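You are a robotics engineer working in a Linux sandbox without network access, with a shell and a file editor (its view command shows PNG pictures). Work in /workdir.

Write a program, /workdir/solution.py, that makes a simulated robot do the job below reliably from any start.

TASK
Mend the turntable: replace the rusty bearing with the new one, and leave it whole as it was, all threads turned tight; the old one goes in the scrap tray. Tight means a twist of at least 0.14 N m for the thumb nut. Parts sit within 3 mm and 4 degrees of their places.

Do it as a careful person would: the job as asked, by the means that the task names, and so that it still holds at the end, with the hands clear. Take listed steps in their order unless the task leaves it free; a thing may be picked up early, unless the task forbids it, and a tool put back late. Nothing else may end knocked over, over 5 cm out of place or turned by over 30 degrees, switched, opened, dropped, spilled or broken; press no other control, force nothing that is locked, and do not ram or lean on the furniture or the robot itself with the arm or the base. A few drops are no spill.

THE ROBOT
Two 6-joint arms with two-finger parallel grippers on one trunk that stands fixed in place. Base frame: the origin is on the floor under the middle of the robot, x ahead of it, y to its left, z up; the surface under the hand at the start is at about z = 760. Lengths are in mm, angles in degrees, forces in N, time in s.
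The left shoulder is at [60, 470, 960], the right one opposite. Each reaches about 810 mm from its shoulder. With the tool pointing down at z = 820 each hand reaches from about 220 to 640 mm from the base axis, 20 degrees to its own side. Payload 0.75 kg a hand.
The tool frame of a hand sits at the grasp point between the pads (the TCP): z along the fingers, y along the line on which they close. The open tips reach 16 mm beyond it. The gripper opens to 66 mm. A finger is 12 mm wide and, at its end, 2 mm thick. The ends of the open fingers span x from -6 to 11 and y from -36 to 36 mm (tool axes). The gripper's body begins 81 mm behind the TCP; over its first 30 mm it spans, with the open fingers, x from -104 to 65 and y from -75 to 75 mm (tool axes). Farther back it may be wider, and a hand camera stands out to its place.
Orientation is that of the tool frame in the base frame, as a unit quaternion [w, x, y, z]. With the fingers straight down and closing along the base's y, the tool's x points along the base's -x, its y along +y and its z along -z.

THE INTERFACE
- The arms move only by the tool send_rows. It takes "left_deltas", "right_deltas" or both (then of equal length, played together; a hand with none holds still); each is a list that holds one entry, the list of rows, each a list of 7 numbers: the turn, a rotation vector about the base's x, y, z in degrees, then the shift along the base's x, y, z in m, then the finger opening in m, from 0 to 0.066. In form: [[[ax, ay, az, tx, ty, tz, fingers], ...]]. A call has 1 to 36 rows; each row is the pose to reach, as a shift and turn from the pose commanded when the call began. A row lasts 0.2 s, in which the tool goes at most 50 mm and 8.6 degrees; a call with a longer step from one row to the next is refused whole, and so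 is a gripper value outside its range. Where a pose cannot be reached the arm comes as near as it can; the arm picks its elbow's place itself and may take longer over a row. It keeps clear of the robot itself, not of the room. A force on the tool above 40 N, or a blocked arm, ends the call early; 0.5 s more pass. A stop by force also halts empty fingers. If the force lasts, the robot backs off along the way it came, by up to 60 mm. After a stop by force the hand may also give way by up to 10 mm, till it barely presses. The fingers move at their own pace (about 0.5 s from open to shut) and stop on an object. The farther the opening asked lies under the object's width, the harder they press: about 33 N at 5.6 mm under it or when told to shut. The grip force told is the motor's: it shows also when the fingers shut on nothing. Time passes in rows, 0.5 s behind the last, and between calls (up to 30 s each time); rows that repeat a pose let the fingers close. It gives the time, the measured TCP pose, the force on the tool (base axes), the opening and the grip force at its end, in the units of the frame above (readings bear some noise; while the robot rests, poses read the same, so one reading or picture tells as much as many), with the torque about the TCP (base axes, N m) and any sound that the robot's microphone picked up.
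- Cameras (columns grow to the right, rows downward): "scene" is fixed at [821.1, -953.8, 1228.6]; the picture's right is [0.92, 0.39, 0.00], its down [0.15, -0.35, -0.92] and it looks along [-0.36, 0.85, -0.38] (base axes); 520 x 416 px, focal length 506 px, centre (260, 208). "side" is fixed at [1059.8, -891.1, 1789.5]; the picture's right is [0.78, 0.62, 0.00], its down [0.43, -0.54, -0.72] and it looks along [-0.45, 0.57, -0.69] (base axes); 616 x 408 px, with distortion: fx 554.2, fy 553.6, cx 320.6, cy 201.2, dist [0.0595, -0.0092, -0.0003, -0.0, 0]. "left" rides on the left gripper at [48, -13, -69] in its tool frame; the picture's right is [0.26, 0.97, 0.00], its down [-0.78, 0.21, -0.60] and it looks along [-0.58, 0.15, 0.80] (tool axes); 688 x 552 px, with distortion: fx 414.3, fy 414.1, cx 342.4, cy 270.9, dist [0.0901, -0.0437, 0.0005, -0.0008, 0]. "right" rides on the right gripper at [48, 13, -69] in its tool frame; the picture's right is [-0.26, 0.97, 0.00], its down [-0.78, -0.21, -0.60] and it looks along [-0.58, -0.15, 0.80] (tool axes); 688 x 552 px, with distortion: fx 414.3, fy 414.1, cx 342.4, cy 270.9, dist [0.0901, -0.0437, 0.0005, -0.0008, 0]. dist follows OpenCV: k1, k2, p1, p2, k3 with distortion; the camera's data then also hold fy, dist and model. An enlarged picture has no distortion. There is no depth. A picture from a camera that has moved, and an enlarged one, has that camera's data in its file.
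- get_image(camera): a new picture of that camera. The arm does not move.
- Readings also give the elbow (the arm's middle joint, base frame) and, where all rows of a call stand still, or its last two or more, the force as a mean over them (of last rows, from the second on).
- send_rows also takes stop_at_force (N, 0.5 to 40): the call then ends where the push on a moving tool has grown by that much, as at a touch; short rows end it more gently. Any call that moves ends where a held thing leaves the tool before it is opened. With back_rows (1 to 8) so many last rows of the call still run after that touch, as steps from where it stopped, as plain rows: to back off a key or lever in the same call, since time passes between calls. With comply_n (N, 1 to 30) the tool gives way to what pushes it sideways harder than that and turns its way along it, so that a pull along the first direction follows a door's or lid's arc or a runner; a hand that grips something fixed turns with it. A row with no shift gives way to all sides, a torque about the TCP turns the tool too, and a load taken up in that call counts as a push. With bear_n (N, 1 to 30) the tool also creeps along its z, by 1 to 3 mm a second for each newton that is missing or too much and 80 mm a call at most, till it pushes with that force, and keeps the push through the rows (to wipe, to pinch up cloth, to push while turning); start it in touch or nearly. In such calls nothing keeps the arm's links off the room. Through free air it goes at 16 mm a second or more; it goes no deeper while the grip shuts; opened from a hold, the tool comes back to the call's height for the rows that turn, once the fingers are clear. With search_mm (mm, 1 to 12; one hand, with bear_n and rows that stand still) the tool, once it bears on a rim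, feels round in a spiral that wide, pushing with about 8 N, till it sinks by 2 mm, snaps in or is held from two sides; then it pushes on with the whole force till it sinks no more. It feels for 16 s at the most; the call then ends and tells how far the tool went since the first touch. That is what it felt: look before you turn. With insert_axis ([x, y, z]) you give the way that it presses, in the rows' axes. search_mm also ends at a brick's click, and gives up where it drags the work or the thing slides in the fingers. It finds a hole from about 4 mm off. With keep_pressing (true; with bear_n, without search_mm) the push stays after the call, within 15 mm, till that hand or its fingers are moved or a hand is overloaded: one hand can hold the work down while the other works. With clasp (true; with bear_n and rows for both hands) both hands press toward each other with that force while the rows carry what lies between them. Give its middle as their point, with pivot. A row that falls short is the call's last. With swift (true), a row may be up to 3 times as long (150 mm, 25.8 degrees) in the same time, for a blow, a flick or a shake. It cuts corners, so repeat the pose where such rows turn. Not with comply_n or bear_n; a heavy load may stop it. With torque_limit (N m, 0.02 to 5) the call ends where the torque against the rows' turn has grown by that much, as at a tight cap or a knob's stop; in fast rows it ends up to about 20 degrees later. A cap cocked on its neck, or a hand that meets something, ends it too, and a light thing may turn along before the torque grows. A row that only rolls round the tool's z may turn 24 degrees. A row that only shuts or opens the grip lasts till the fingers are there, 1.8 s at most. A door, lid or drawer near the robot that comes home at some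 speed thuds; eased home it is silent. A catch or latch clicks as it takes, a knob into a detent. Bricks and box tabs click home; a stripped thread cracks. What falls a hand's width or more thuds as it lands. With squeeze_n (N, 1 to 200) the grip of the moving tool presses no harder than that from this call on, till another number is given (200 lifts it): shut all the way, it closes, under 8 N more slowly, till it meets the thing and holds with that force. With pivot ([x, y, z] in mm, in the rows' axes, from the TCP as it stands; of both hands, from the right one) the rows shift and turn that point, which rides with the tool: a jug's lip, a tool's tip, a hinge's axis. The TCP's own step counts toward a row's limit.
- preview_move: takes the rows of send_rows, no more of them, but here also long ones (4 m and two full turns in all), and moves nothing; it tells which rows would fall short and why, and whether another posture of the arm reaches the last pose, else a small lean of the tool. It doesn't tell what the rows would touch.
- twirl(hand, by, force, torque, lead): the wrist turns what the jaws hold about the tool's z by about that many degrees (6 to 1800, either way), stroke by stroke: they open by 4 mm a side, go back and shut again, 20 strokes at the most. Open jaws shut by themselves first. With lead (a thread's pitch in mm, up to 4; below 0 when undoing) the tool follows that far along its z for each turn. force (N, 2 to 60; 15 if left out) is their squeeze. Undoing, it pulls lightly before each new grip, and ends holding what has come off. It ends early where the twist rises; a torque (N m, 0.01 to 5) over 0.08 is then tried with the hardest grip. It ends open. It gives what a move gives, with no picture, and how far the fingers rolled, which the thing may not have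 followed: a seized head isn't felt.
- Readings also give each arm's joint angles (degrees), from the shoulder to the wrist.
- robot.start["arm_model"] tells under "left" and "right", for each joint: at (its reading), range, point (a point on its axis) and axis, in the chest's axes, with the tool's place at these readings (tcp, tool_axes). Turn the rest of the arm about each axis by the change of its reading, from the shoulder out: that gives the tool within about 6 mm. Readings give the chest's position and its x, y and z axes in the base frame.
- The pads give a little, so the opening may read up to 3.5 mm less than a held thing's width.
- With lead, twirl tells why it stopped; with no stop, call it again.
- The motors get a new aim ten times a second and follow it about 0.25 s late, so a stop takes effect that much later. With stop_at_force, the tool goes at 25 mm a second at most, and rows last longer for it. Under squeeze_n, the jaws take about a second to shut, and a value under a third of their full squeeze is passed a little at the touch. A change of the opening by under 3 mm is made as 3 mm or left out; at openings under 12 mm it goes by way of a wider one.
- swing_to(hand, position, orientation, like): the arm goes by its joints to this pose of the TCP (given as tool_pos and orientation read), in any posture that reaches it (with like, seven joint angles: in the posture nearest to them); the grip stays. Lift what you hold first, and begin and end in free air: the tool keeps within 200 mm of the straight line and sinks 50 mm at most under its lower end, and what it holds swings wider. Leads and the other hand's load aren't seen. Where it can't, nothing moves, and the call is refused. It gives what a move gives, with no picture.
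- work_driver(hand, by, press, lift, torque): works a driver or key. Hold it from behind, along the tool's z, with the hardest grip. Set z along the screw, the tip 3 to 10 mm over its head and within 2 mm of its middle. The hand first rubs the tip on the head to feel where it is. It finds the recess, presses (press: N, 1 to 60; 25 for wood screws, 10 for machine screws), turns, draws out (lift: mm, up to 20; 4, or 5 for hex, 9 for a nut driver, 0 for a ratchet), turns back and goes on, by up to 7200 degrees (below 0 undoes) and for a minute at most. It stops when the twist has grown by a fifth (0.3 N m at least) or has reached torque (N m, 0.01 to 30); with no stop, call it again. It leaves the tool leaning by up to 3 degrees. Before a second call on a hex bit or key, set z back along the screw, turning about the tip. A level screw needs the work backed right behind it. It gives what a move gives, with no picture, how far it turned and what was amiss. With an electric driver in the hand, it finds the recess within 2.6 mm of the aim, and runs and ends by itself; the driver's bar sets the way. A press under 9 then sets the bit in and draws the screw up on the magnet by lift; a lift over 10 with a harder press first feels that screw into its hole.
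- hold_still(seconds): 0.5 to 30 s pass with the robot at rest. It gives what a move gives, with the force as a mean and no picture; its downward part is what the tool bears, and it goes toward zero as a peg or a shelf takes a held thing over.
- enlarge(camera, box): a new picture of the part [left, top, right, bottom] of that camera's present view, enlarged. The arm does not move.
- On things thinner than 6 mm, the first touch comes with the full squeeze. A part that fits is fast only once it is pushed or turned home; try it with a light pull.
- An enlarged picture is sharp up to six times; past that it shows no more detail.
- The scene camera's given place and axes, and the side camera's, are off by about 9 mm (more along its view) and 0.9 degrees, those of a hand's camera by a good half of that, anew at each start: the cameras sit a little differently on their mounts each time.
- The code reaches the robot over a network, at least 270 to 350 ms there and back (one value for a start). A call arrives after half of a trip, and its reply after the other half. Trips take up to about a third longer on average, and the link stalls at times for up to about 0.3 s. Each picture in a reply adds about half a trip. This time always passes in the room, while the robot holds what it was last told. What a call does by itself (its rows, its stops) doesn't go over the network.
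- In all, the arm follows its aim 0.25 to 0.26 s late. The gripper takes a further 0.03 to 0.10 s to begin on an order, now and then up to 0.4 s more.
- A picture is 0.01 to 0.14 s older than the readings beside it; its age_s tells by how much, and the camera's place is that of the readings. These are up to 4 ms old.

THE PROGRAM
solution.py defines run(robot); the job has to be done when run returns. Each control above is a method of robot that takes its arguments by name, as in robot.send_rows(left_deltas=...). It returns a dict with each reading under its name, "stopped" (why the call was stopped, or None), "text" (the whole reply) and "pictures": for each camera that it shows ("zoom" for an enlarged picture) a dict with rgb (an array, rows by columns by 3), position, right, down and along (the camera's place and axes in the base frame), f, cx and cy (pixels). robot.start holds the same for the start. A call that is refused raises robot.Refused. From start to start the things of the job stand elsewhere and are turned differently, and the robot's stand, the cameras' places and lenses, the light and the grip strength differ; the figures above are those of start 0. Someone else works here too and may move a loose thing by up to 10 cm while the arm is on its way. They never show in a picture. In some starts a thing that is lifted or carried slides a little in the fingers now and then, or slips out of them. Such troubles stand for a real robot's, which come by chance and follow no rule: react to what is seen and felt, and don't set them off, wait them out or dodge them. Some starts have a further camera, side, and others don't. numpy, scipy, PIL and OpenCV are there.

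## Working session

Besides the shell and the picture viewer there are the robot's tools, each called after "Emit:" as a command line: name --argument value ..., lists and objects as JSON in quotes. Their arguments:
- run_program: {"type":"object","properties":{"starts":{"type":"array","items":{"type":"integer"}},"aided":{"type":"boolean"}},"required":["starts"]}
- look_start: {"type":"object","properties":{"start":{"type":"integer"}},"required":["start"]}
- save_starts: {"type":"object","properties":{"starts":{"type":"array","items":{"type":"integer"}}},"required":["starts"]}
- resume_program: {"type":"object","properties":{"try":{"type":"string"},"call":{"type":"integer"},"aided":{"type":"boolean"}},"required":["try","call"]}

Start 0 reads:
t: 0.0
left_tool_pos: [312.5, 167.3, 1072.5]
left_orientation: [-0.003, 0.001, 1.0, 0.005]
left_contact_force: [0.0, 0.2, 0.0]
left_moment: [0.0, 0.03, 0.01]
left_grip_width: 65.9
left_gripper_force: 0.2
left_joint angles: [50.2, 7.4, 0.0, 78.4, 0.0, 95.0, 50.1]
left_elbow: [123.1, 395.0, 1249.9]
right_tool_pos: [325.7, -138.7, 1008.8]
right_orientation: [-0.004, 0.0, 1.0, -0.004]
right_contact_force: [-0.3, -0.4, 0.0]
right_moment: [0.0, 0.03, 0.01]
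right_grip_width: 65.9
right_gripper_force: 0.0
right_joint angles: [51.2, 13.6, 0.0, 82.0, 0.1, 85.1, 51.1]
right_elbow: [139.8, -370.1, 1238.1]
chest position: [-0.1, 0.2, 960.1]
chest axes: [[1.0, -0.0002, 0.0], [0.0002, 1.0, 0.0], [0.0, 0.0, 1.0]]
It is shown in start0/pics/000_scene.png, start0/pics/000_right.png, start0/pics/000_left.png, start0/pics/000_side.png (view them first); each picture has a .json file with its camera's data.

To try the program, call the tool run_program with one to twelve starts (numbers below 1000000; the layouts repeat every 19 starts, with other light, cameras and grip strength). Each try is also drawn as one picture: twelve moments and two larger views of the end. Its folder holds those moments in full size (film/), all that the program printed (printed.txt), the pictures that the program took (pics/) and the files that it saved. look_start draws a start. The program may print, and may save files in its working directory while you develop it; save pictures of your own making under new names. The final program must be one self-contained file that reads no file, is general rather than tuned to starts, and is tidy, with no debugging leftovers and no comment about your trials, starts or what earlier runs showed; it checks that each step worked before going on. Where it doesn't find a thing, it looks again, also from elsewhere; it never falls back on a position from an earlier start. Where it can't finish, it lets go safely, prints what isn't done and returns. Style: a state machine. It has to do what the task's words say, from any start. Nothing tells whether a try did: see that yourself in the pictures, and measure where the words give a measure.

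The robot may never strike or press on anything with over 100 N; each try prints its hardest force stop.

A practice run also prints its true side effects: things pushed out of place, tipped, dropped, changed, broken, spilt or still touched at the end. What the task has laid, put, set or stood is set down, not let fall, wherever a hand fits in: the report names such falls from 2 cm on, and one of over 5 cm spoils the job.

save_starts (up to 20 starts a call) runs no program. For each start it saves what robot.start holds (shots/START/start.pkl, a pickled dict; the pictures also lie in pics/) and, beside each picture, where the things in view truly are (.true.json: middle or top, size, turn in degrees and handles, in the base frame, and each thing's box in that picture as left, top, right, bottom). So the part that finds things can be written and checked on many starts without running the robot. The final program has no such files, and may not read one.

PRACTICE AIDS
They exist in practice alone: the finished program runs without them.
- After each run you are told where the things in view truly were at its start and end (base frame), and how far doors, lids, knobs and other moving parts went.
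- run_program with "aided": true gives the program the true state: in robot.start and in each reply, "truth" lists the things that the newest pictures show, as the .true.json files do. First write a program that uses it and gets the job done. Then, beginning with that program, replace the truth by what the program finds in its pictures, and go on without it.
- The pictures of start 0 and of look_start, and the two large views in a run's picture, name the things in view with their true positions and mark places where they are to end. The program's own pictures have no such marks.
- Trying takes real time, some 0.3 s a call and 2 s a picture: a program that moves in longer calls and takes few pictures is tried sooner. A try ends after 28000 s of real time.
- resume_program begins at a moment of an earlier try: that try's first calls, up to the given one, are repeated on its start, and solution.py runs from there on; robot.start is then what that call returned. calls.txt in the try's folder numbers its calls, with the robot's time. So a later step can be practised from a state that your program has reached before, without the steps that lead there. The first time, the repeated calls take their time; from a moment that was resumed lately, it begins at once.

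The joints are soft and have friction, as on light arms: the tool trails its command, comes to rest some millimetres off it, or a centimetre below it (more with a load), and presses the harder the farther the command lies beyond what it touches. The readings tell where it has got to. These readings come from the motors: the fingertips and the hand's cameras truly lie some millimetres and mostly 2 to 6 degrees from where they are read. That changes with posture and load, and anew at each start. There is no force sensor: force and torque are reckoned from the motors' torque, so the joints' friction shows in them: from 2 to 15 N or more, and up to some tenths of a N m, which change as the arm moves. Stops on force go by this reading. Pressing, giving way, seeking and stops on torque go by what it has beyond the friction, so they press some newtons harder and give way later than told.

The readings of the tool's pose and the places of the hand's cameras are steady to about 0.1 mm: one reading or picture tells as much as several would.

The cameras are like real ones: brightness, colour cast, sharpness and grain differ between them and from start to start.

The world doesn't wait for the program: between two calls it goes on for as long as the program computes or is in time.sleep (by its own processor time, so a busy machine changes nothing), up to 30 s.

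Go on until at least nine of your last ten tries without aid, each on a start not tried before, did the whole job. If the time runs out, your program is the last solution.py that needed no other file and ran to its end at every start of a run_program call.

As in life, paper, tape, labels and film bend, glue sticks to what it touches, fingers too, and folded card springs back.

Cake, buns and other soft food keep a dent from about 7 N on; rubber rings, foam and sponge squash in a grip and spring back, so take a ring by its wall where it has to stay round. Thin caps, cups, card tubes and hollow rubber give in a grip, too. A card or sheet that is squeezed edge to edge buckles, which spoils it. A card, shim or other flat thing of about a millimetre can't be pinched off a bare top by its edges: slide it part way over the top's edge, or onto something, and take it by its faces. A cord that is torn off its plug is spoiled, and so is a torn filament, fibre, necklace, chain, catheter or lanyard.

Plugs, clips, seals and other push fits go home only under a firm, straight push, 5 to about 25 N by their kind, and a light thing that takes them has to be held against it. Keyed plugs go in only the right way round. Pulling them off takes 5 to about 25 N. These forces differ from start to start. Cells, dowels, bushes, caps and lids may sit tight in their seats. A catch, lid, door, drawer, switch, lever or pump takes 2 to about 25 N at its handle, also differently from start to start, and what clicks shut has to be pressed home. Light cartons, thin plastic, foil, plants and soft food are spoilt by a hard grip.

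```bash
cd /workdir; ls -laR . | head -50; cat start0/pics/*.json; nproc; free -g; python3 -V; pip list 2>/dev/null
```

```text
.:
total 16
drwxr-xr-x  4 agent agent 4096 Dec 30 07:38 .
drwxr-xr-x 22 root  root  4096 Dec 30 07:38 ..
drwxr-xr-x  2 agent agent 4096 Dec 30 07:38 pics
drwxr-xr-x  3 agent agent 4096 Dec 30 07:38 start0

./pics:
total 8
drwxr-xr-x 2 agent agent 4096 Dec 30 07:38 .
drwxr-xr-x 4 agent agent 4096 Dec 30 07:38 ..

./start0:
total 12
drwxr-xr-x 3 agent agent 4096 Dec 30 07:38 .
drwxr-xr-x 4 agent agent 4096 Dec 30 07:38 ..
drwxr-xr-x 2 agent agent 4096 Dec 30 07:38 pics

./start0/pics:
total 1780
drwxr-xr-x 2 agent agent   4096 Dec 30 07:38 .
drwxr-xr-x 3 agent agent   4096 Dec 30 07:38 ..
-rw-r--r-- 1 agent agent    272 Jan  1  1970 000_left.json
-rw-r--r-- 1 agent agent 501736 Jan  1  1970 000_left.png
-rw-r--r-- 1 agent agent    276 Jan  1  1970 000_right.json
-rw-r--r-- 1 agent agent 474393 Jan  1  1970 000_right.png
-rw-r--r-- 1 agent agent    196 Jan  1  1970 000_scene.json
-rw-r--r-- 1 agent agent 367941 Jan  1  1970 000_scene.png
-rw-r--r-- 1 agent agent    274 Jan  1  1970 000_side.json
-rw-r--r-- 1 agent agent 450402 Jan  1  1970 000_side.png
{"position": [265.2, 155.3, 1142.1], "right": [-0.2556, 0.9668, 0.0124], "down": [0.7808, 0.1989, 0.5922], "along": [0.57, 0.161, -0.8057], "f": 414.3, "cx": 342.4, "cy": 270.9, "fy": 414.1, "dist": [0.0901, -0.0437, 0.0005, -0.0008, 0], "model": "radial", "age_s": 0.082}{"position": [278.7, -126.5, 1077.8], "right": [0.2548, 0.9669, -0.0102], "down": [0.7808, -0.1994, 0.5922], "along": [0.5706, -0.1589, -0.8057], "f": 414.3, "cx": 342.4, "cy": 270.9, "fy": 414.1, "dist": [0.0901, -0.0437, 0.0005, -0.0008, 0], "model": "radial", "age_s": 0.1}{"position": [821.1, -953.8, 1228.6], "right": [0.9198, 0.3925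, 0.0], "down": [0.1505, -0.3526, -0.9236], "along": [-0.3625, 0.8495, -0.3833], "f": 505.5, "cx": 260.0, "cy": 208.0, "age_s": 0.102}{"position": [1059.8, -891.1, 1789.5], "right": [0.7844, 0.6202, 0.0], "down": [0.4274, -0.5405, -0.7247], "along": [-0.4495, 0.5684, -0.6891], "f": 554.2, "cx": 320.6, "cy": 201.2, "fy": 553.6, "dist": [0.0595, -0.0092, -0.0003, -0.0, 0], "model": "radial", "age_s": 0.096}2
               total        used        free      shared  buff/cache   available
Mem:               3           0           3           0           0           3
Swap:              0           0           0
Python 3.13.15
```

View /workdir/start0/pics/000_scene.png

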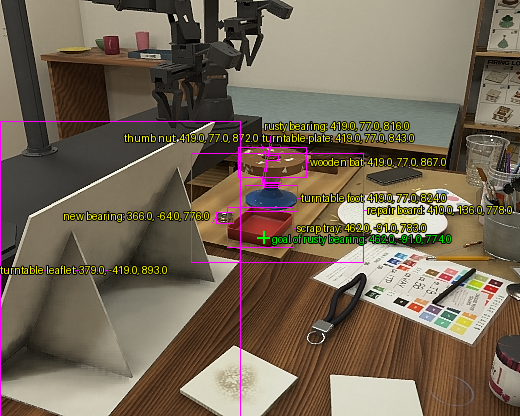

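View /workdir/start0/pics/000_right.png

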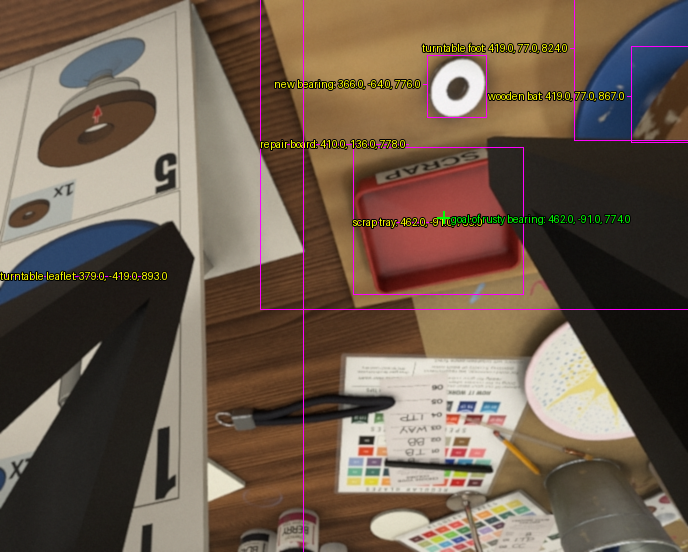

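View /workdir/start0/pics/000_left.png

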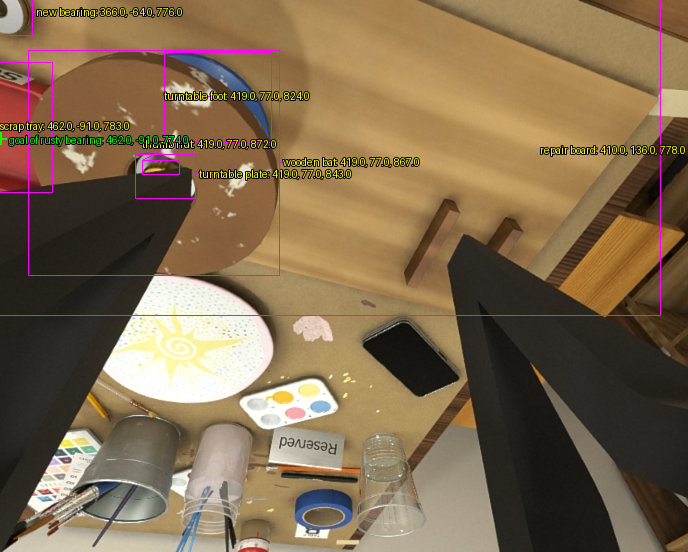

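View /workdir/start0/pics/000_side.png

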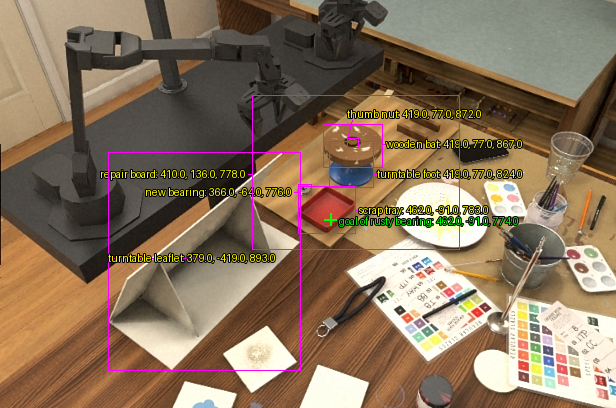

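Emit:
save_starts --starts '[0,1,2,3,4,5,6,7,8,9,10,11,12,13,14,15,16,17,18]'

```text
shots/0: start.pkl, pics/000_scene.true.json, pics/000_right.true.json, pics/000_left.true.json, pics/000_side.true.json
shots/1: start.pkl, pics/000_scene.true.json, pics/000_right.true.json, pics/000_left.true.json, pics/000_side.true.json
shots/2: start.pkl, pics/000_scene.true.json, pics/000_right.true.json, pics/000_left.true.json, pics/000_side.true.json
shots/3: start.pkl, pics/000_scene.true.json, pics/000_right.true.json, pics/000_left.true.json, pics/000_side.true.json
shots/4: start.pkl, pics/000_scene.true.json, pics/000_right.true.json, pics/000_left.true.json, pics/000_side.true.json
shots/5: start.pkl, pics/000_scene.true.json, pics/000_right.true.json, pics/000_left.true.json, pics/000_side.true.json
shots/6: start.pkl, pics/000_scene.true.json, pics/000_right.true.json, pics/000_left.true.json, pics/000_side.true.json
shots/7: start.pkl, pics/000_scene.true.json, pics/000_right.true.json, pics/000_left.true.json, pics/000_side.true.json
shots/8: start.pkl, pics/000_scene.true.json, pics/000_right.true.json, pics/000_left.true.json, pics/000_side.true.json
shots/9: start.pkl, pics/000_scene.true.json, pics/000_right.true.json, pics/000_left.true.json, pics/000_side.true.json
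shots/10: start.pkl, pics/000_scene.true.json, pics/000_right.true.json, pics/000_left.true.json, pics/000_side.true.json
shots/11: start.pkl, pics/000_scene.true.json, pics/000_right.true.json, pics/000_left.true.json, pics/000_side.true.json
shots/12: start.pkl, pics/000_scene.true.json, pics/000_right.true.json, pics/000_left.true.json, pics/000_side.true.json
shots/13: start.pkl, pics/000_scene.true.json, pics/000_right.true.json, pics/000_left.true.json, pics/000_side.true.json
shots/14: start.pkl, pics/000_scene.true.json, pics/000_right.true.json, pics/000_left.true.json, pics/000_side.true.json
shots/15: start.pkl, pics/000_scene.true.json, pics/000_right.true.json, pics/000_left.true.json, pics/000_side.true.json
shots/16: start.pkl, pics/000_scene.true.json, pics/000_right.true.json, pics/000_left.true.json, pics/000_side.true.json
shots/17: start.pkl, pics/000_scene.true.json, pics/000_right.true.json, pics/000_left.true.json, pics/000_side.true.json
shots/18: start.pkl, pics/000_scene.true.json, pics/000_right.true.json, pics/000_left.true.json, pics/000_side.true.json
```

```bash
cd /workdir; python3 - <<'E'
import pickle,json,glob,sys,os
for i in range(19):
    T={}
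    for f in glob.glob(f'shots/{i}/pics/*.true.json'):
        for t in json.load(open(f))['things']:
            T[t['name']]=t
    s=pickle.load(open(f'shots/{i}/start.pkl','rb'))
    print('---',i, list(s['pictures']), s['left_tool_pos'], s['right_tool_pos'], s['chest position'], s['arm_model']['left']['point'][1])
    for n,t in sorted(T.items()):
        if n in('whirler scrap','rusty bearing','thumb nut','turntable plate','wooden bat'): continue
        print('  ',n,t.get('centre',t.get('top')),t.get('size'),t.get('yaw'), '' if 'size' in t else t)
E
```

```text
--- 0 ['scene', 'right', 'left', 'side'] [312.5, 167.3, 1072.5] [325.7, -138.7, 1008.8] [-0.1, 0.2, 960.1] [60.0, 470.0, 0.0]
   new bearing [366.0, -64.0, 776.0] [35.0, 35.0, 11.0] -105.0 
   repair board [410.0, 136.0, 778.0] [620.0, 280.0, 35.0] -92.0 
   scrap tray [462.0, -91.0, 783.0] [120.0, 100.0, 26.0] -92.0 
   turntable foot [419.0, 77.0, 824.0] [124.0, 124.0, 107.0] -111.0 
   turntable leaflet [379.0, -419.0, 893.0] [420.0, 193.0, 265.0] -88.0 
--- 1 ['scene', 'right', 'left', 'side'] [431.4, 296.7, 1030.7] [286.5, -45.8, 1063.3] [-0.0, 0.1, 960.0] [60.0, 470.0, 0.0]
   new bearing [362.0, -49.0, 776.0] [35.0, 35.0, 11.0] 17.0 
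   painted plate [699.0, 83.0, 771.0] [224.0, 232.0, 21.0] -90.0 
   phone [659.0, 383.0, 765.0] [153.0, 76.0, 10.0] -126.0 
   repair board [404.0, 145.0, 778.0] [620.0, 280.0, 35.0] -89.0 
   scrap tray [466.0, -79.0, 783.0] [120.0, 100.0, 26.0] -89.0 
   turntable foot [386.0, 135.0, 824.0] [124.0, 124.0, 107.0] -58.0 
--- 2 ['scene', 'right', 'left', 'side'] [312.3, 168.5, 1093.2] [337.9, -104.5, 1007.3] [0.1, 0.1, 959.8] [60.0, 470.0, 0.0]
   new bearing [371.0, -119.0, 776.0] [35.0, 35.0, 11.0] 93.0 
   painted plate [699.0, -17.0, 771.0] [224.0, 232.0, 21.0] -90.0 
   repair board [413.0, 72.0, 778.0] [620.0, 280.0, 35.0] -92.0 
   scrap tray [464.0, -155.0, 783.0] [120.0, 100.0, 26.0] -92.0 
   turntable foot [398.0, 103.0, 824.0] [124.0, 124.0, 107.0] -113.0 
   turntable leaflet [391.0, -484.0, 893.0] [420.0, 193.0, 265.0] -87.0 
--- 3 ['scene', 'right', 'left', 'side'] [328.0, 135.0, 1043.9] [311.7, -168.6, 1049.5] [0.0, -0.1, 960.0] [60.0, 470.0, 0.0]
   new bearing [314.0, -217.0, 776.0] [35.0, 35.0, 11.0] -10.0 
   painted plate [649.0, -68.0, 771.0] [224.0, 232.0, 21.0] -90.0 
   phone [609.0, 233.0, 765.0] [153.0, 76.0, 10.0] -126.0 
   repair board [354.0, 28.0, 778.0] [620.0, 280.0, 35.0] -91.0 
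   scrap tray [412.0, -198.0, 783.0] [120.0, 100.0, 26.0] -91.0 
   turntable foot [356.0, 59.0, 824.0] [124.0, 124.0, 107.0] -69.0 
   turntable leaflet [351.0, -530.0, 893.0] [420.0, 193.0, 265.0] -93.0 
--- 4 ['scene', 'right', 'left', 'side'] [375.8, 184.2, 1008.3] [343.5, -85.4, 1007.8] [-0.1, 0.2, 960.0] [60.0, 470.0, 0.0]
   braided cord [633.0, -310.0, 766.0] None None {'name': 'braided cord', 'centre': [633.0, -310.0, 766.0], 'corners': [[642.0, -222.0, 766.0], [642.0, -222.0, 766.0], [615.0, -393.0, 766.0], [628.0, -394.0, 766.0]], 'top_z': 766.0}
   new bearing [445.0, 38.0, 776.0] [35.0, 35.0, 11.0] -150.0 
   painted plate [649.0, 32.0, 771.0] [224.0, 232.0, 21.0] -90.0 
   palette [749.0, 192.0, 766.0] [134.0, 88.0, 11.0] -52.0 
   phone [609.0, 333.0, 765.0] [153.0, 76.0, 10.0] -126.0 
   repair board [364.0, 123.0, 778.0] [620.0, 280.0, 35.0] -92.0 
   scrap tray [330.0, -118.0, 783.0] [120.0, 100.0, 26.0] 1.0 
   turntable foot [310.0, 62.0, 824.0] [124.0, 124.0, 107.0] -96.0 
   turntable leaflet [317.0, -464.0, 893.0] [420.0, 193.0, 265.0] -90.0 
--- 5 ['scene', 'right', 'left', 'side'] [324.1, 143.6, 1008.1] [308.5, -173.8, 1066.0] [0.1, -0.1, 960.1] [60.0, 470.0, 0.0]
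   new bearing [330.0, -101.0, 776.0] [35.0, 35.0, 11.0] 15.0 
   painted plate [649.0, -18.0, 771.0] [224.0, 232.0, 21.0] -90.0 
   phone [609.0, 283.0, 765.0] [153.0, 76.0, 10.0] -126.0 
   repair board [360.0, 57.0, 778.0] [620.0, 280.0, 35.0] -92.0 
   scrap tray [414.0, -170.0, 783.0] [120.0, 100.0, 26.0] -92.0 
   turntable foot [336.0, 39.0, 824.0] [124.0, 124.0, 107.0] -147.0 
   turntable leaflet [352.0, -547.0, 893.0] [420.0, 193.0, 265.0] -88.0 
--- 6 ['scene', 'right', 'left', 'side'] [403.1, 256.7, 1031.0] [343.6, -84.6, 1007.3] [0.1, -0.1, 960.0] [60.0, 470.0, 0.0]
   new bearing [339.0, -79.0, 776.0] [35.0, 35.0, 11.0] 154.0 
   painted plate [699.0, -18.0, 771.0] [224.0, 232.0, 21.0] -90.0 
   phone [659.0, 283.0, 765.0] [153.0, 76.0, 10.0] -126.0 
   repair board [410.0, 36.0, 778.0] [620.0, 280.0, 35.0] -93.0 
   scrap tray [478.0, -68.0, 783.0] [120.0, 100.0, 26.0] 94.0 
   turntable foot [434.0, 106.0, 824.0] [124.0, 124.0, 107.0] -99.0 
--- 7 ['scene', 'right', 'left', 'side'] [275.2, 91.7, 1082.0] [332.4, -121.9, 1008.3] [0.1, -0.1, 960.0] [60.0, 470.0, 0.0]
   new bearing [494.0, -50.0, 776.0] [35.0, 35.0, 11.0] -99.0 
   painted plate [699.0, -18.0, 771.0] [224.0, 232.0, 21.0] -90.0 
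   repair board [418.0, 68.0, 778.0] [620.0, 280.0, 35.0] -90.0 
   scrap tray [476.0, -158.0, 783.0] [120.0, 100.0, 26.0] -90.0 
   turntable foot [372.0, 39.0, 824.0] [124.0, 124.0, 107.0] -84.0 
--- 8 ['scene', 'right', 'left', 'side'] [312.0, 167.7, 1051.9] [337.3, -107.8, 1047.3] [-0.1, -0.0, 960.0] [60.0, 470.0, 0.0]
   new bearing [374.0, -150.0, 776.0] [35.0, 35.0, 11.0] -100.0 
   repair board [401.0, 47.0, 778.0] [620.0, 280.0, 35.0] -90.0 
   scrap tray [462.0, -177.0, 783.0] [120.0, 100.0, 26.0] -90.0 
   turntable foot [434.0, 73.0, 824.0] [124.0, 124.0, 107.0] -108.0 
--- 9 ['scene', 'right', 'left', 'side'] [268.4, 110.2, 1073.2] [340.2, -98.6, 1008.0] [0.1, 0.2, 960.0] [60.0, 470.0, 0.0]
   new bearing [352.0, -70.0, 776.0] [35.0, 35.0, 11.0] -5.0 
   painted plate [699.0, -18.0, 771.0] [224.0, 232.0, 21.0] -90.0 
   repair board [409.0, 67.0, 778.0] [620.0, 280.0, 35.0] -91.0 
   scrap tray [465.0, -159.0, 783.0] [120.0, 100.0, 26.0] -91.0 
   turntable foot [367.0, 71.0, 824.0] [124.0, 124.0, 107.0] -93.0 
--- 10 ['scene', 'right', 'left', 'side'] [285.4, 209.3, 1128.9] [333.6, -118.0, 1035.8] [-0.0, -0.0, 960.0] [60.0, 470.0, 0.0]
   new bearing [341.0, -71.0, 776.0] [35.0, 35.0, 11.0] 42.0 
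   repair board [409.0, 138.0, 778.0] [620.0, 280.0, 35.0] -89.0 
   scrap tray [473.0, -86.0, 783.0] [120.0, 100.0, 26.0] -89.0 
   turntable foot [374.0, 111.0, 824.0] [124.0, 124.0, 107.0] -118.0 
   turntable leaflet [394.0, -446.0, 893.0] [420.0, 193.0, 265.0] -89.0 
--- 11 ['scene', 'right', 'left', 'side'] [330.7, 128.2, 1008.4] [330.1, -127.1, 1007.9] [0.0, -0.1, 960.0] [60.0, 470.0, 0.0]
   new bearing [449.0, -39.0, 776.0] [35.0, 35.0, 11.0] 47.0 
   painted plate [649.0, -67.0, 771.0] [224.0, 232.0, 21.0] -90.0 
   phone [609.0, 233.0, 765.0] [153.0, 76.0, 10.0] -126.0 
   repair board [360.0, 27.0, 778.0] [620.0, 280.0, 35.0] -91.0 
   scrap tray [340.0, -159.0, 783.0] [120.0, 100.0, 26.0] -21.0 
   turntable foot [321.0, 14.0, 824.0] [124.0, 124.0, 107.0] -53.0 
--- 12 ['scene', 'right', 'left', 'side'] [343.3, 239.4, 1093.5] [342.2, -89.3, 1007.2] [0.1, 0.2, 959.9] [60.0, 470.0, 0.0]
   braided cord [633.0, -310.0, 766.0] None None {'name': 'braided cord', 'centre': [633.0, -310.0, 766.0], 'corners': [[642.0, -222.0, 766.0], [642.0, -222.0, 766.0], [615.0, -393.0, 766.0], [628.0, -393.0, 766.0]], 'top_z': 766.0}
   new bearing [260.0, -119.0, 776.0] [35.0, 35.0, 11.0] 35.0 
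   painted plate [649.0, 33.0, 771.0] [224.0, 232.0, 21.0] -90.0 
   phone [609.0, 333.0, 765.0] [153.0, 76.0, 10.0] -126.0 
   repair board [359.0, 105.0, 778.0] [620.0, 280.0, 35.0] -90.0 
   scrap tray [417.0, -120.0, 783.0] [120.0, 100.0, 26.0] -90.0 
   turntable foot [395.0, 131.0, 824.0] [124.0, 124.0, 107.0] -109.0 
   turntable leaflet [345.0, -497.0, 893.0] [420.0, 193.0, 265.0] -93.0 
--- 13 ['scene', 'right', 'left', 'side'] [309.0, 173.6, 1097.5] [329.6, -127.6, 1008.3] [-0.2, -0.2, 960.0] [60.0, 470.0, 0.0]
   new bearing [357.0, -68.0, 776.0] [35.0, 35.0, 11.0] -37.0 
   painted plate [699.0, -18.0, 771.0] [224.0, 232.0, 21.0] -90.0 
   repair board [407.0, 76.0, 778.0] [620.0, 280.0, 35.0] -88.0 
   scrap tray [473.0, -148.0, 783.0] [120.0, 100.0, 26.0] -88.0 
   turntable foot [394.0, 60.0, 824.0] [124.0, 124.0, 107.0] -93.0 
--- 14 ['scene', 'right', 'left', 'side'] [386.1, 341.3, 1110.5] [341.8, -93.0, 1042.1] [-0.0, 0.1, 960.0] [60.0, 470.0, 0.0]
   new bearing [428.0, -28.0, 776.0] [35.0, 35.0, 11.0] 178.0 
   repair board [460.0, 189.0, 778.0] [620.0, 280.0, 35.0] -89.0 
   scrap tray [522.0, -35.0, 783.0] [120.0, 100.0, 26.0] -89.0 
   turntable foot [396.0, 140.0, 824.0] [124.0, 124.0, 107.0] -122.0 
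   turntable leaflet [448.0, -365.0, 893.0] [420.0, 193.0, 265.0] -94.0 
--- 15 ['scene', 'right', 'left', 'side'] [339.0, 245.6, 1079.8] [348.0, -63.7, 1006.9] [-0.0, 0.2, 960.3] [60.0, 470.0, 0.0]
   braided cord [633.0, -310.0, 766.0] None None {'name': 'braided cord', 'centre': [633.0, -310.0, 766.0], 'corners': [[642.0, -222.0, 766.0], [642.0, -222.0, 766.0], [615.0, -393.0, 766.0], [628.0, -393.0, 766.0]], 'top_z': 766.0}
   new bearing [277.0, -77.0, 776.0] [35.0, 35.0, 11.0] -90.0 
   painted plate [649.0, 33.0, 771.0] [224.0, 232.0, 21.0] -90.0 
   phone [609.0, 333.0, 765.0] [153.0, 76.0, 10.0] -126.0 
   repair board [353.0, 92.0, 778.0] [620.0, 280.0, 35.0] -90.0 
   scrap tray [375.0, -103.0, 783.0] [120.0, 100.0, 26.0] 171.0 
   turntable foot [322.0, 88.0, 824.0] [124.0, 124.0, 107.0] -129.0 
   turntable leaflet [353.0, -454.0, 893.0] [420.0, 193.0, 265.0] -91.0 
--- 16 ['scene', 'right', 'left', 'side'] [395.3, 355.7, 1059.7] [288.8, -28.4, 1056.6] [0.1, -0.0, 960.0] [60.0, 470.0, 0.0]
   new bearing [327.0, 17.0, 776.0] [35.0, 35.0, 11.0] 32.0 
   phone [659.0, 383.0, 765.0] [153.0, 76.0, 10.0] -126.0 
   repair board [419.0, 132.0, 778.0] [620.0, 280.0, 35.0] -90.0 
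   scrap tray [414.0, -101.0, 783.0] [120.0, 100.0, 26.0] -78.0 
   turntable foot [391.0, 139.0, 824.0] [124.0, 124.0, 107.0] -69.0 
--- 17 ['scene', 'right', 'left', 'side'] [299.0, 190.6, 1101.6] [284.0, -56.2, 1081.0] [-0.0, -0.0, 960.1] [60.0, 470.0, 0.0]
   new bearing [473.0, -48.0, 776.0] [35.0, 35.0, 11.0] 171.0 
   repair board [508.0, 61.0, 778.0] [620.0, 280.0, 35.0] -90.0 
   scrap tray [472.0, -199.0, 783.0] [120.0, 100.0, 26.0] 163.0 
   turntable foot [460.0, 113.0, 824.0] [124.0, 124.0, 107.0] -63.0 
--- 18 ['scene', 'right', 'left', 'side'] [292.3, 200.8, 1135.5] [345.0, -78.5, 1007.5] [0.1, -0.0, 959.8] [60.0, 470.0, 0.0]
   new bearing [362.0, -85.0, 776.0] [35.0, 35.0, 11.0] 141.0 
   repair board [413.0, 158.0, 778.0] [620.0, 280.0, 35.0] -88.0 
   scrap tray [482.0, -65.0, 783.0] [120.0, 100.0, 26.0] -88.0 
   turntable foot [388.0, 111.0, 824.0] [124.0, 124.0, 107.0] -68.0 
   turntable leaflet [386.0, -430.0, 893.0] [420.0, 193.0, 265.0] -87.0 
```

```bash
cd /workdir; mkdir -p tmp; python3 - <<'E'
from PIL import Image
for cam,(w,h) in dict(scene=(520,416),left=(688,552),right=(688,552)).items():
    W=Image.new('RGB',(5*400,4*320))
    for i in range(19):
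        W.paste(Image.open(f'shots/{i}/pics/000_{cam}.png').resize((400,320)),((i%5)*400,(i//5)*320))
    W.save(f'tmp/all_{cam}.png')
E
```

```text
(no output)
```

View /workdir/tmp/all_scene.png

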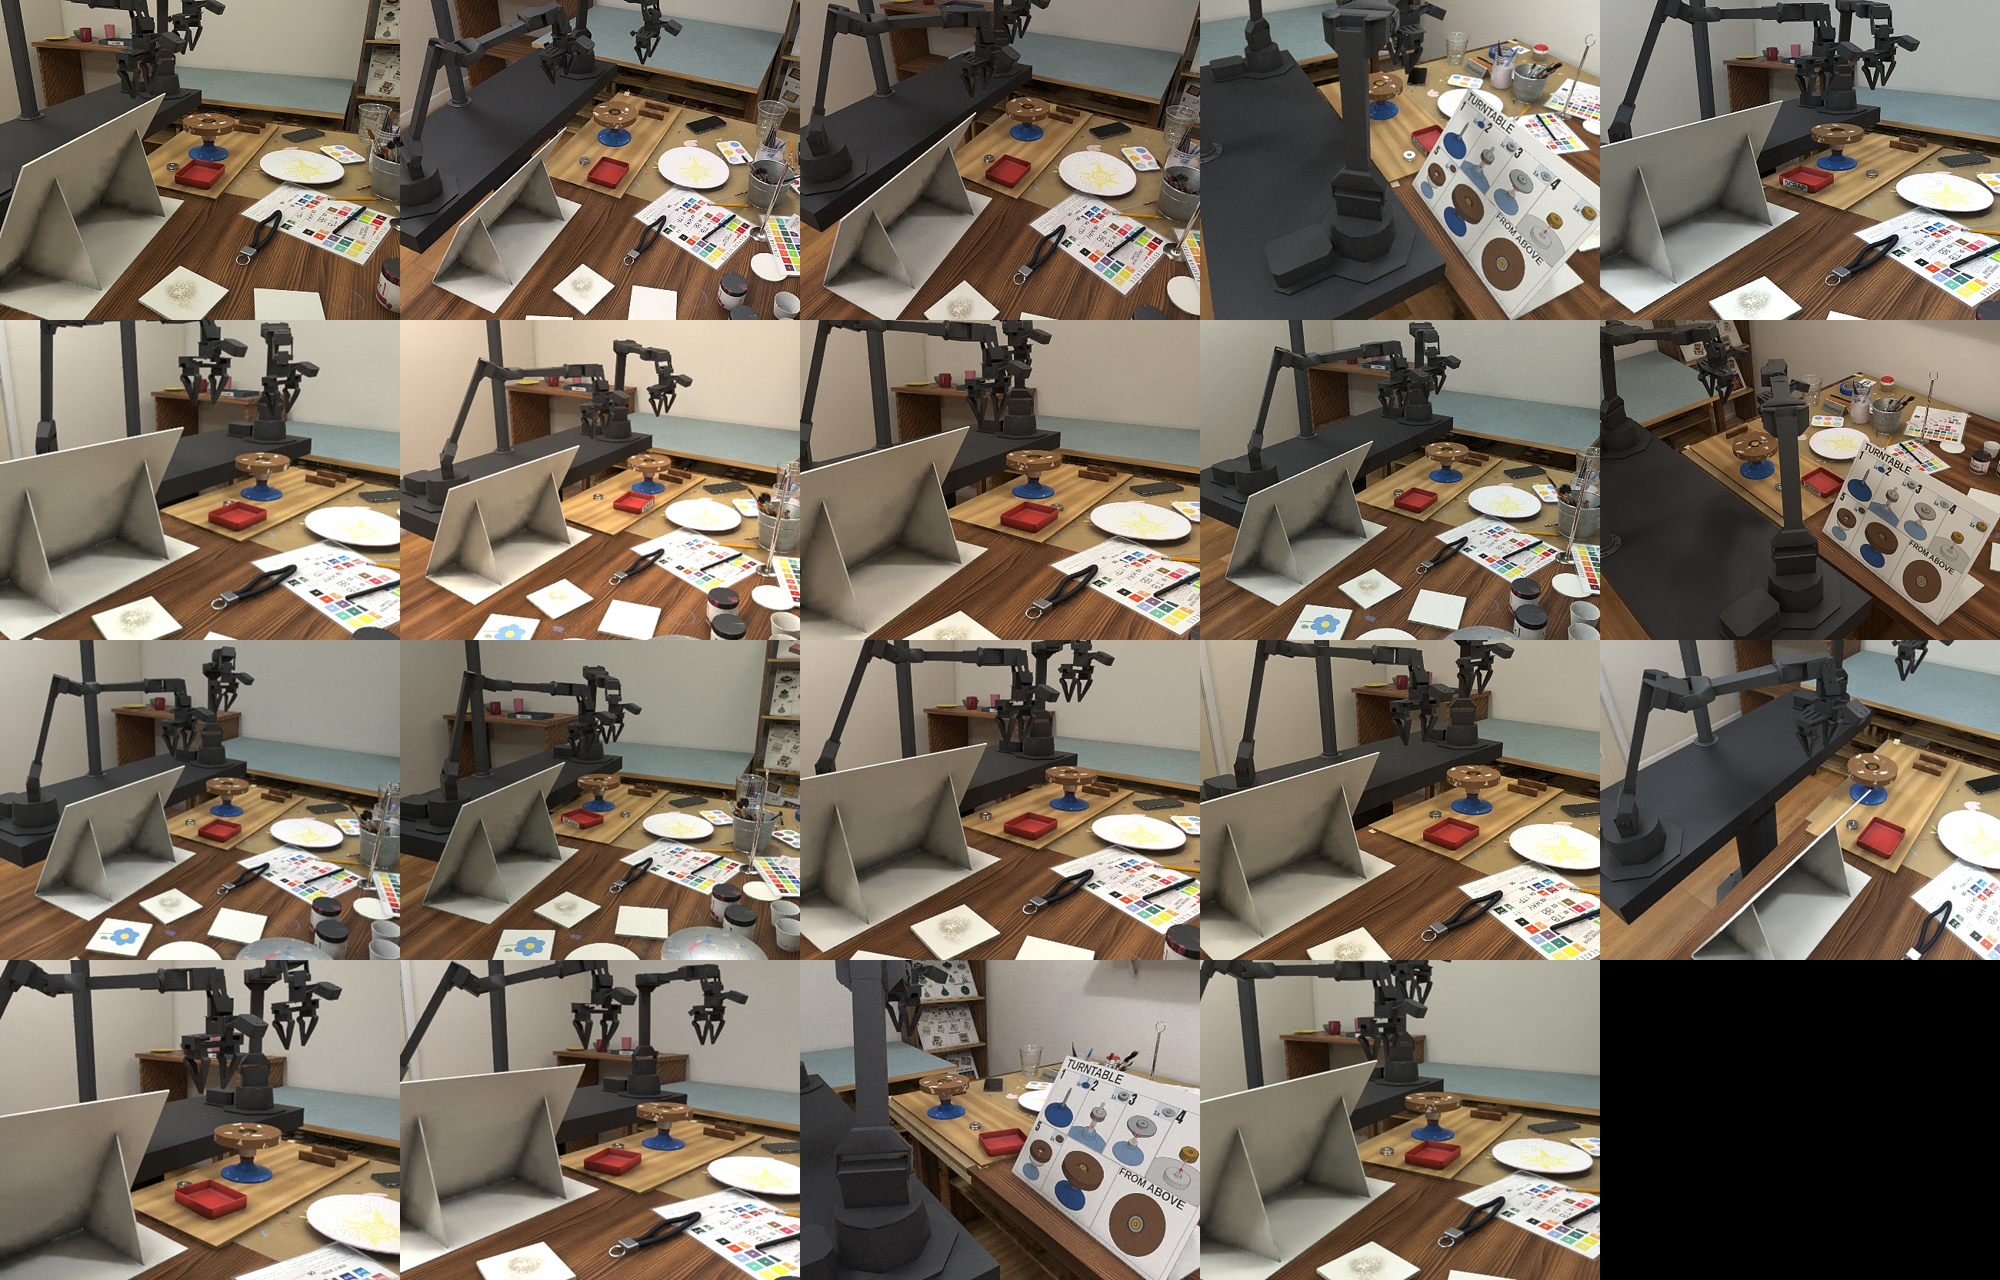

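View /workdir/tmp/all_left.png

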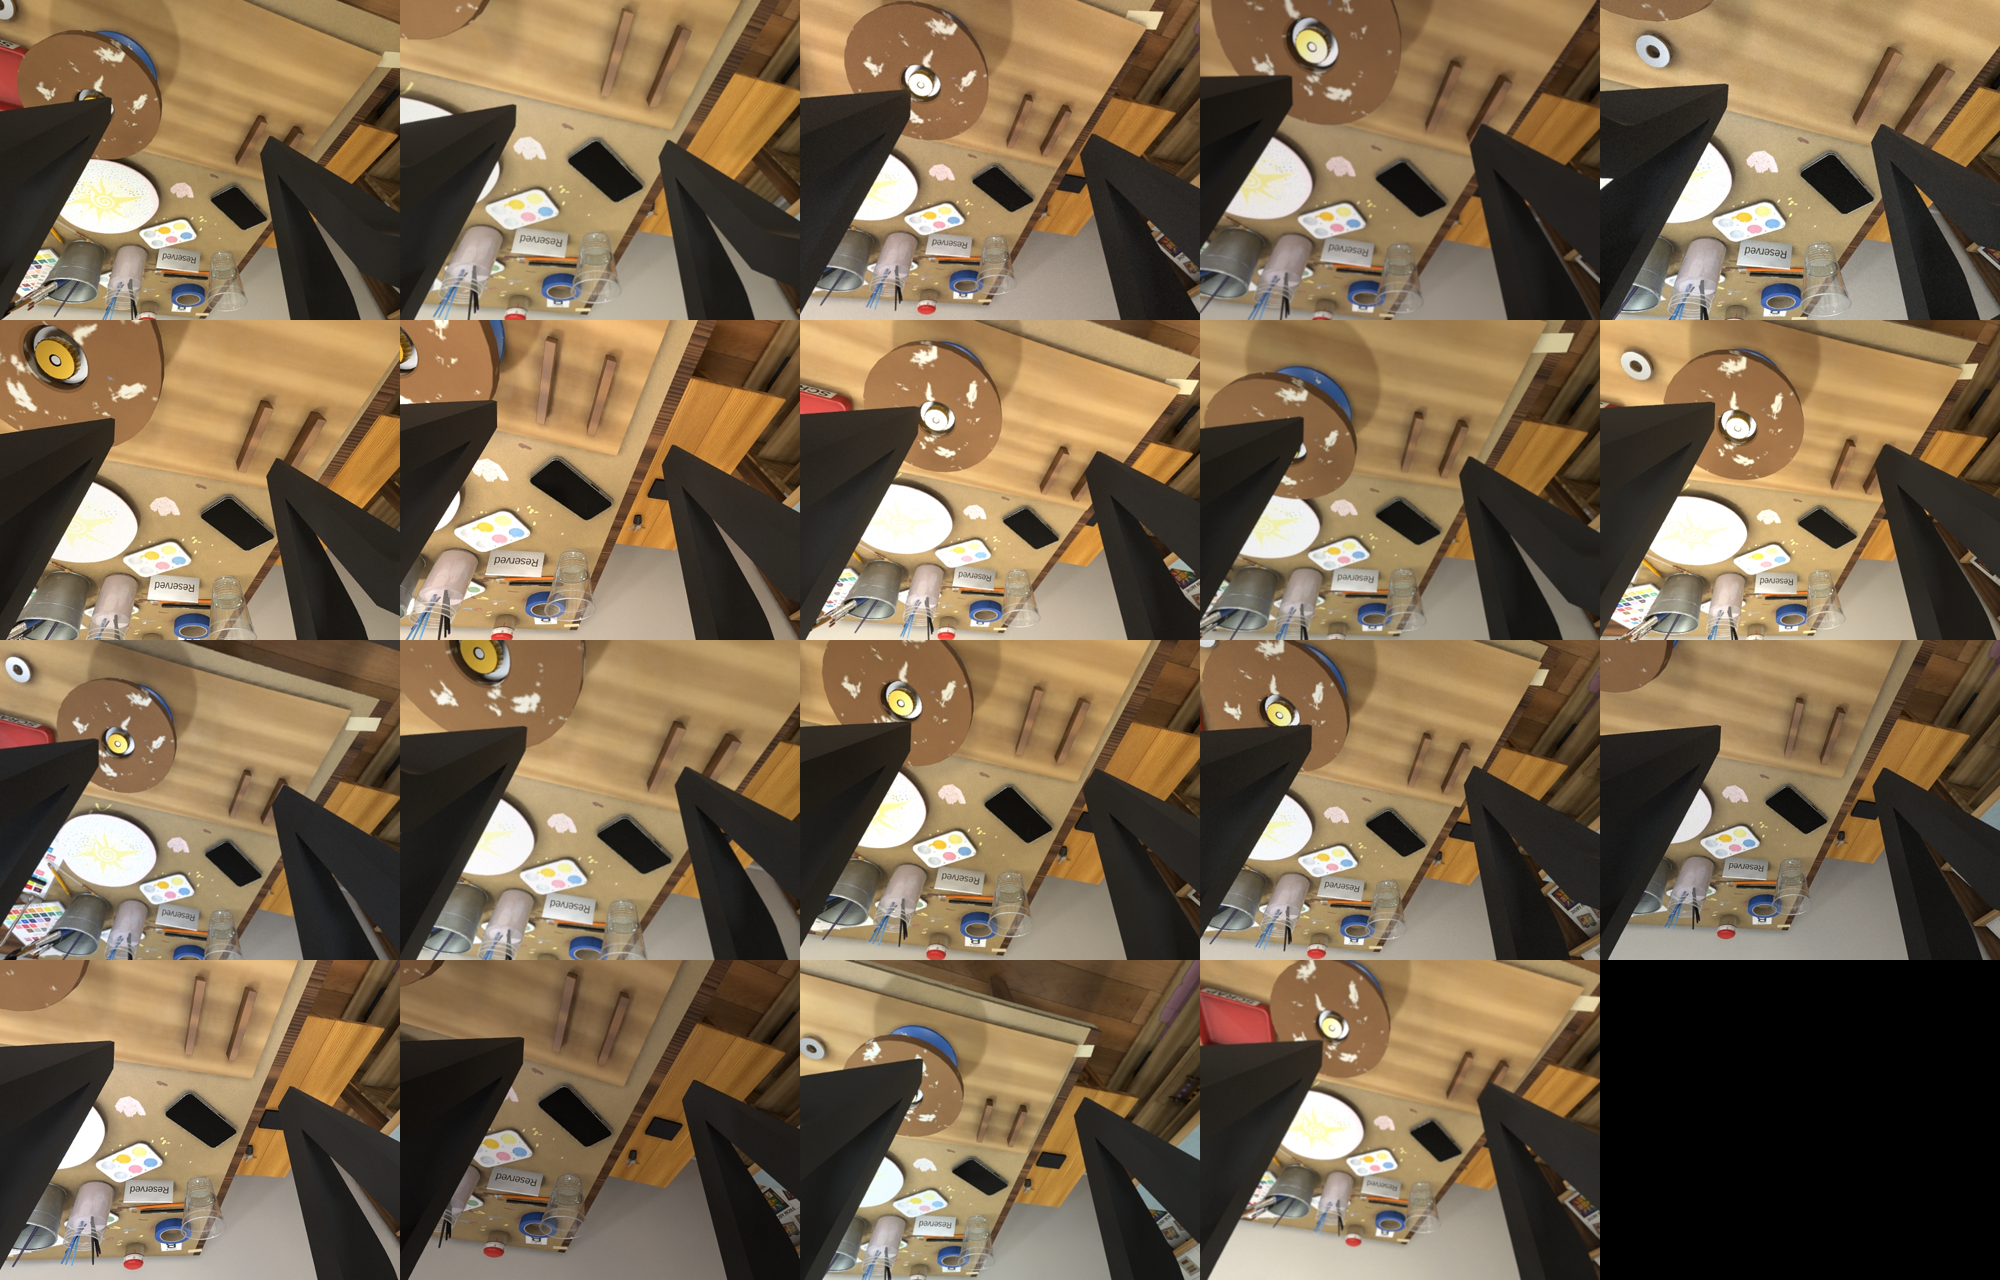

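View /workdir/tmp/all_right.png

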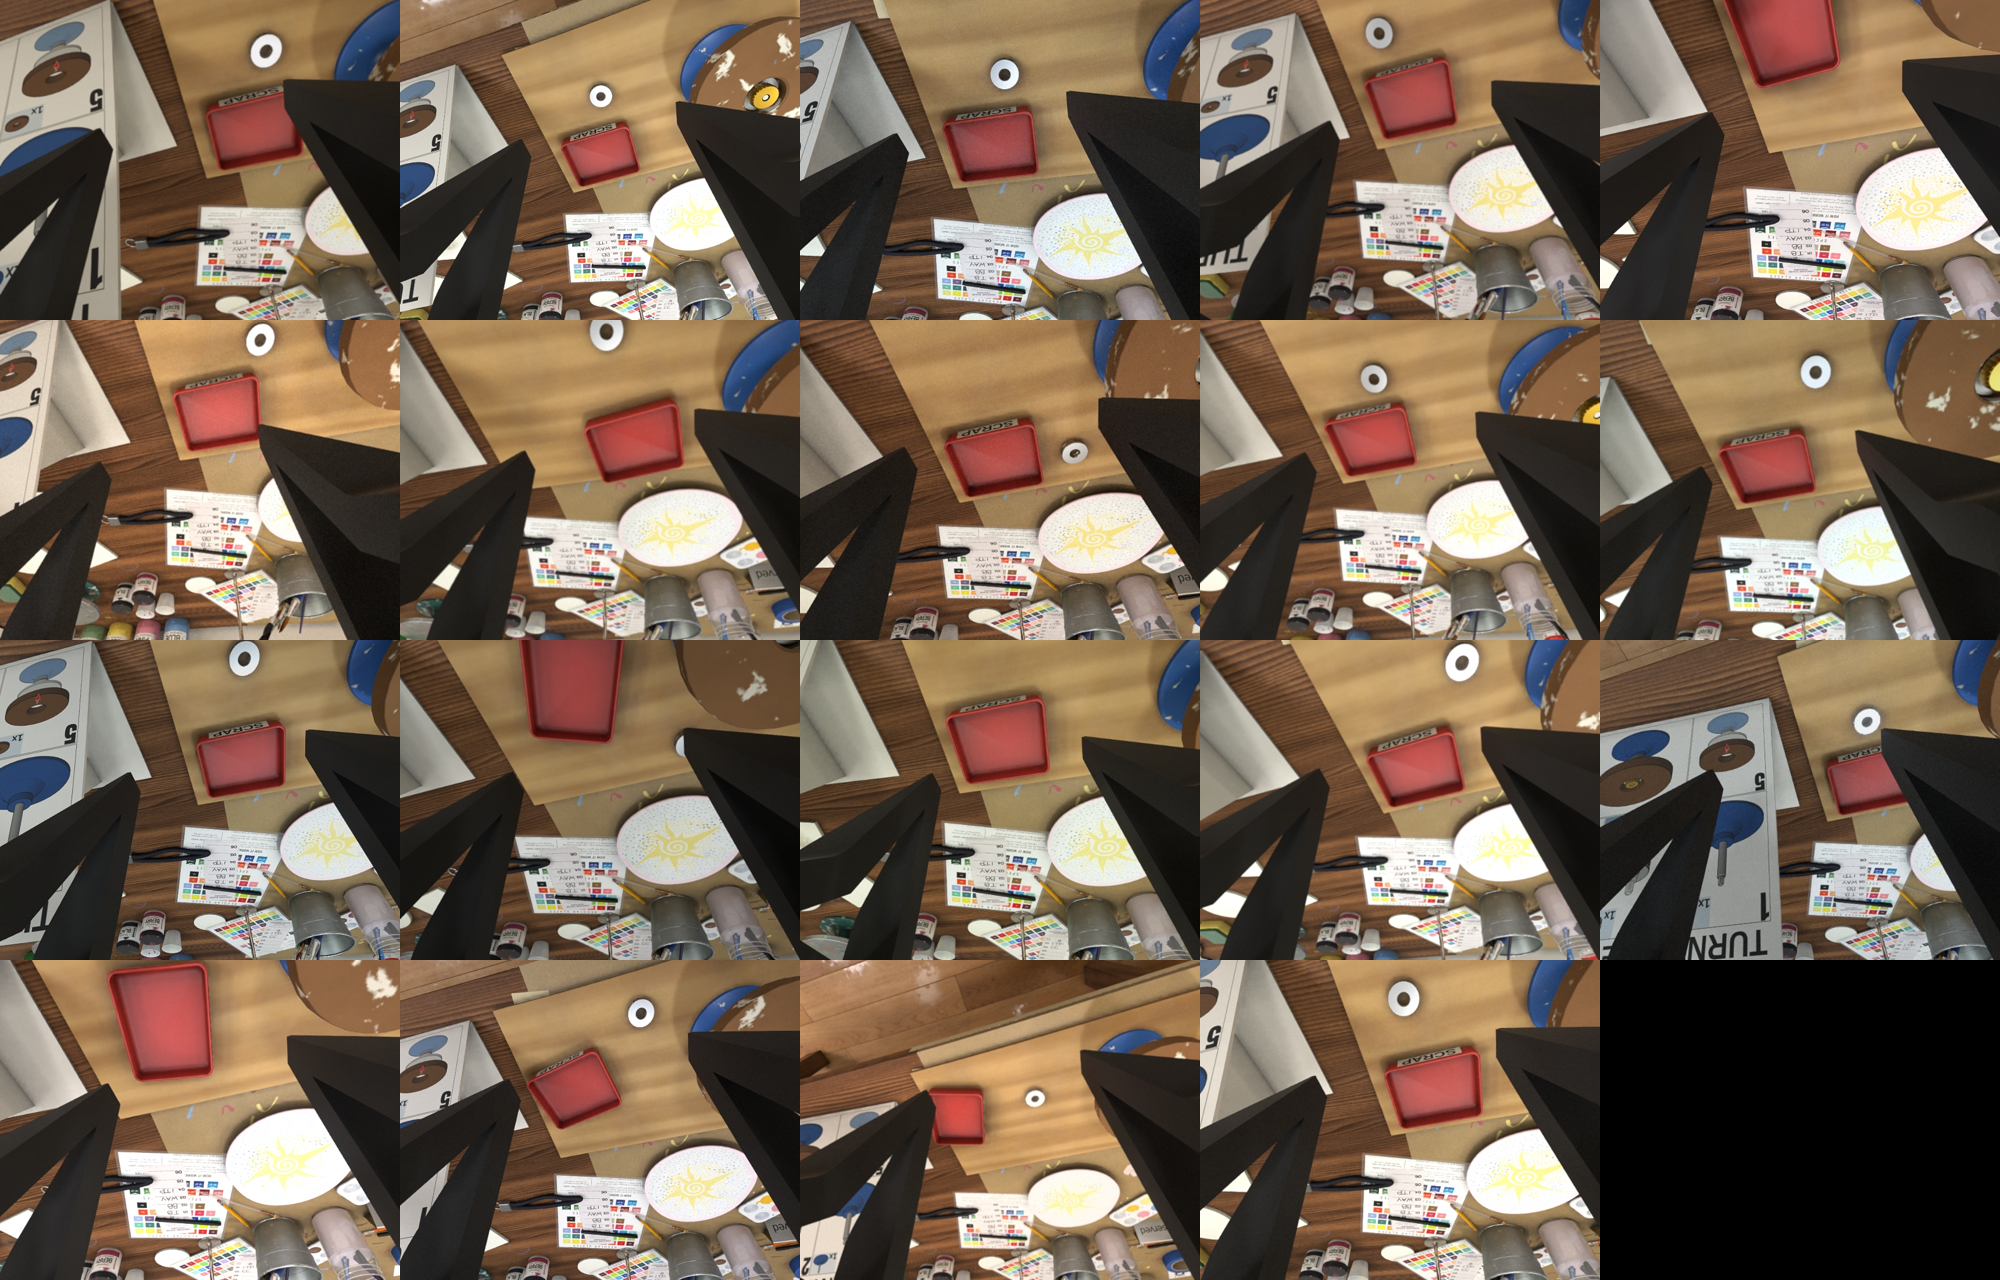

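```bash
cd /workdir; cat > solution.py <<'E'
import numpy as np
def run(robot):
    print(robot.start.get('truth'))
    for cam,t in robot.start['truth'].items() if isinstance(robot.start['truth'],dict) else []:
        print(cam,t)
    r=robot.enlarge(camera='scene',box=[270,115,520,400])
    print(r['text'], r.keys())
    r=robot.enlarge(camera='scene',box=[280,150,400,270])
    r=robot.enlarge(camera='scene',box=[380,160,520,300])
    r=robot.enlarge(camera='scene',box=[270,240,410,380])
    r=robot.enlarge(camera='scene',box=[140,130,240,220])
    print(r['text'], {k:v for k,v in r['pictures']['zoom'].items() if k!='rgb'}, r['pictures']['zoom']['rgb'].shape)
    r=robot.hold_still(seconds=0.5)
    print(r['text'], r.keys(), list(r['pictures']))
    r=robot.send_rows(left_deltas=[[[0,0,0,0,0,0.01,0.066]]])
    print(r['text'], r.keys(), list(r['pictures']))
    r=robot.get_image(camera='left')
    print(r['text'], r.keys(), list(r['pictures']))
    r=robot.preview_move(left_deltas=[[[0,0,0,0,0,0.01,0.066],[0,0,0,0.5,0,0.01,0.066]]])
    print(r['text'], r.keys(), list(r['pictures']))
E
```

```text
(no output)
```

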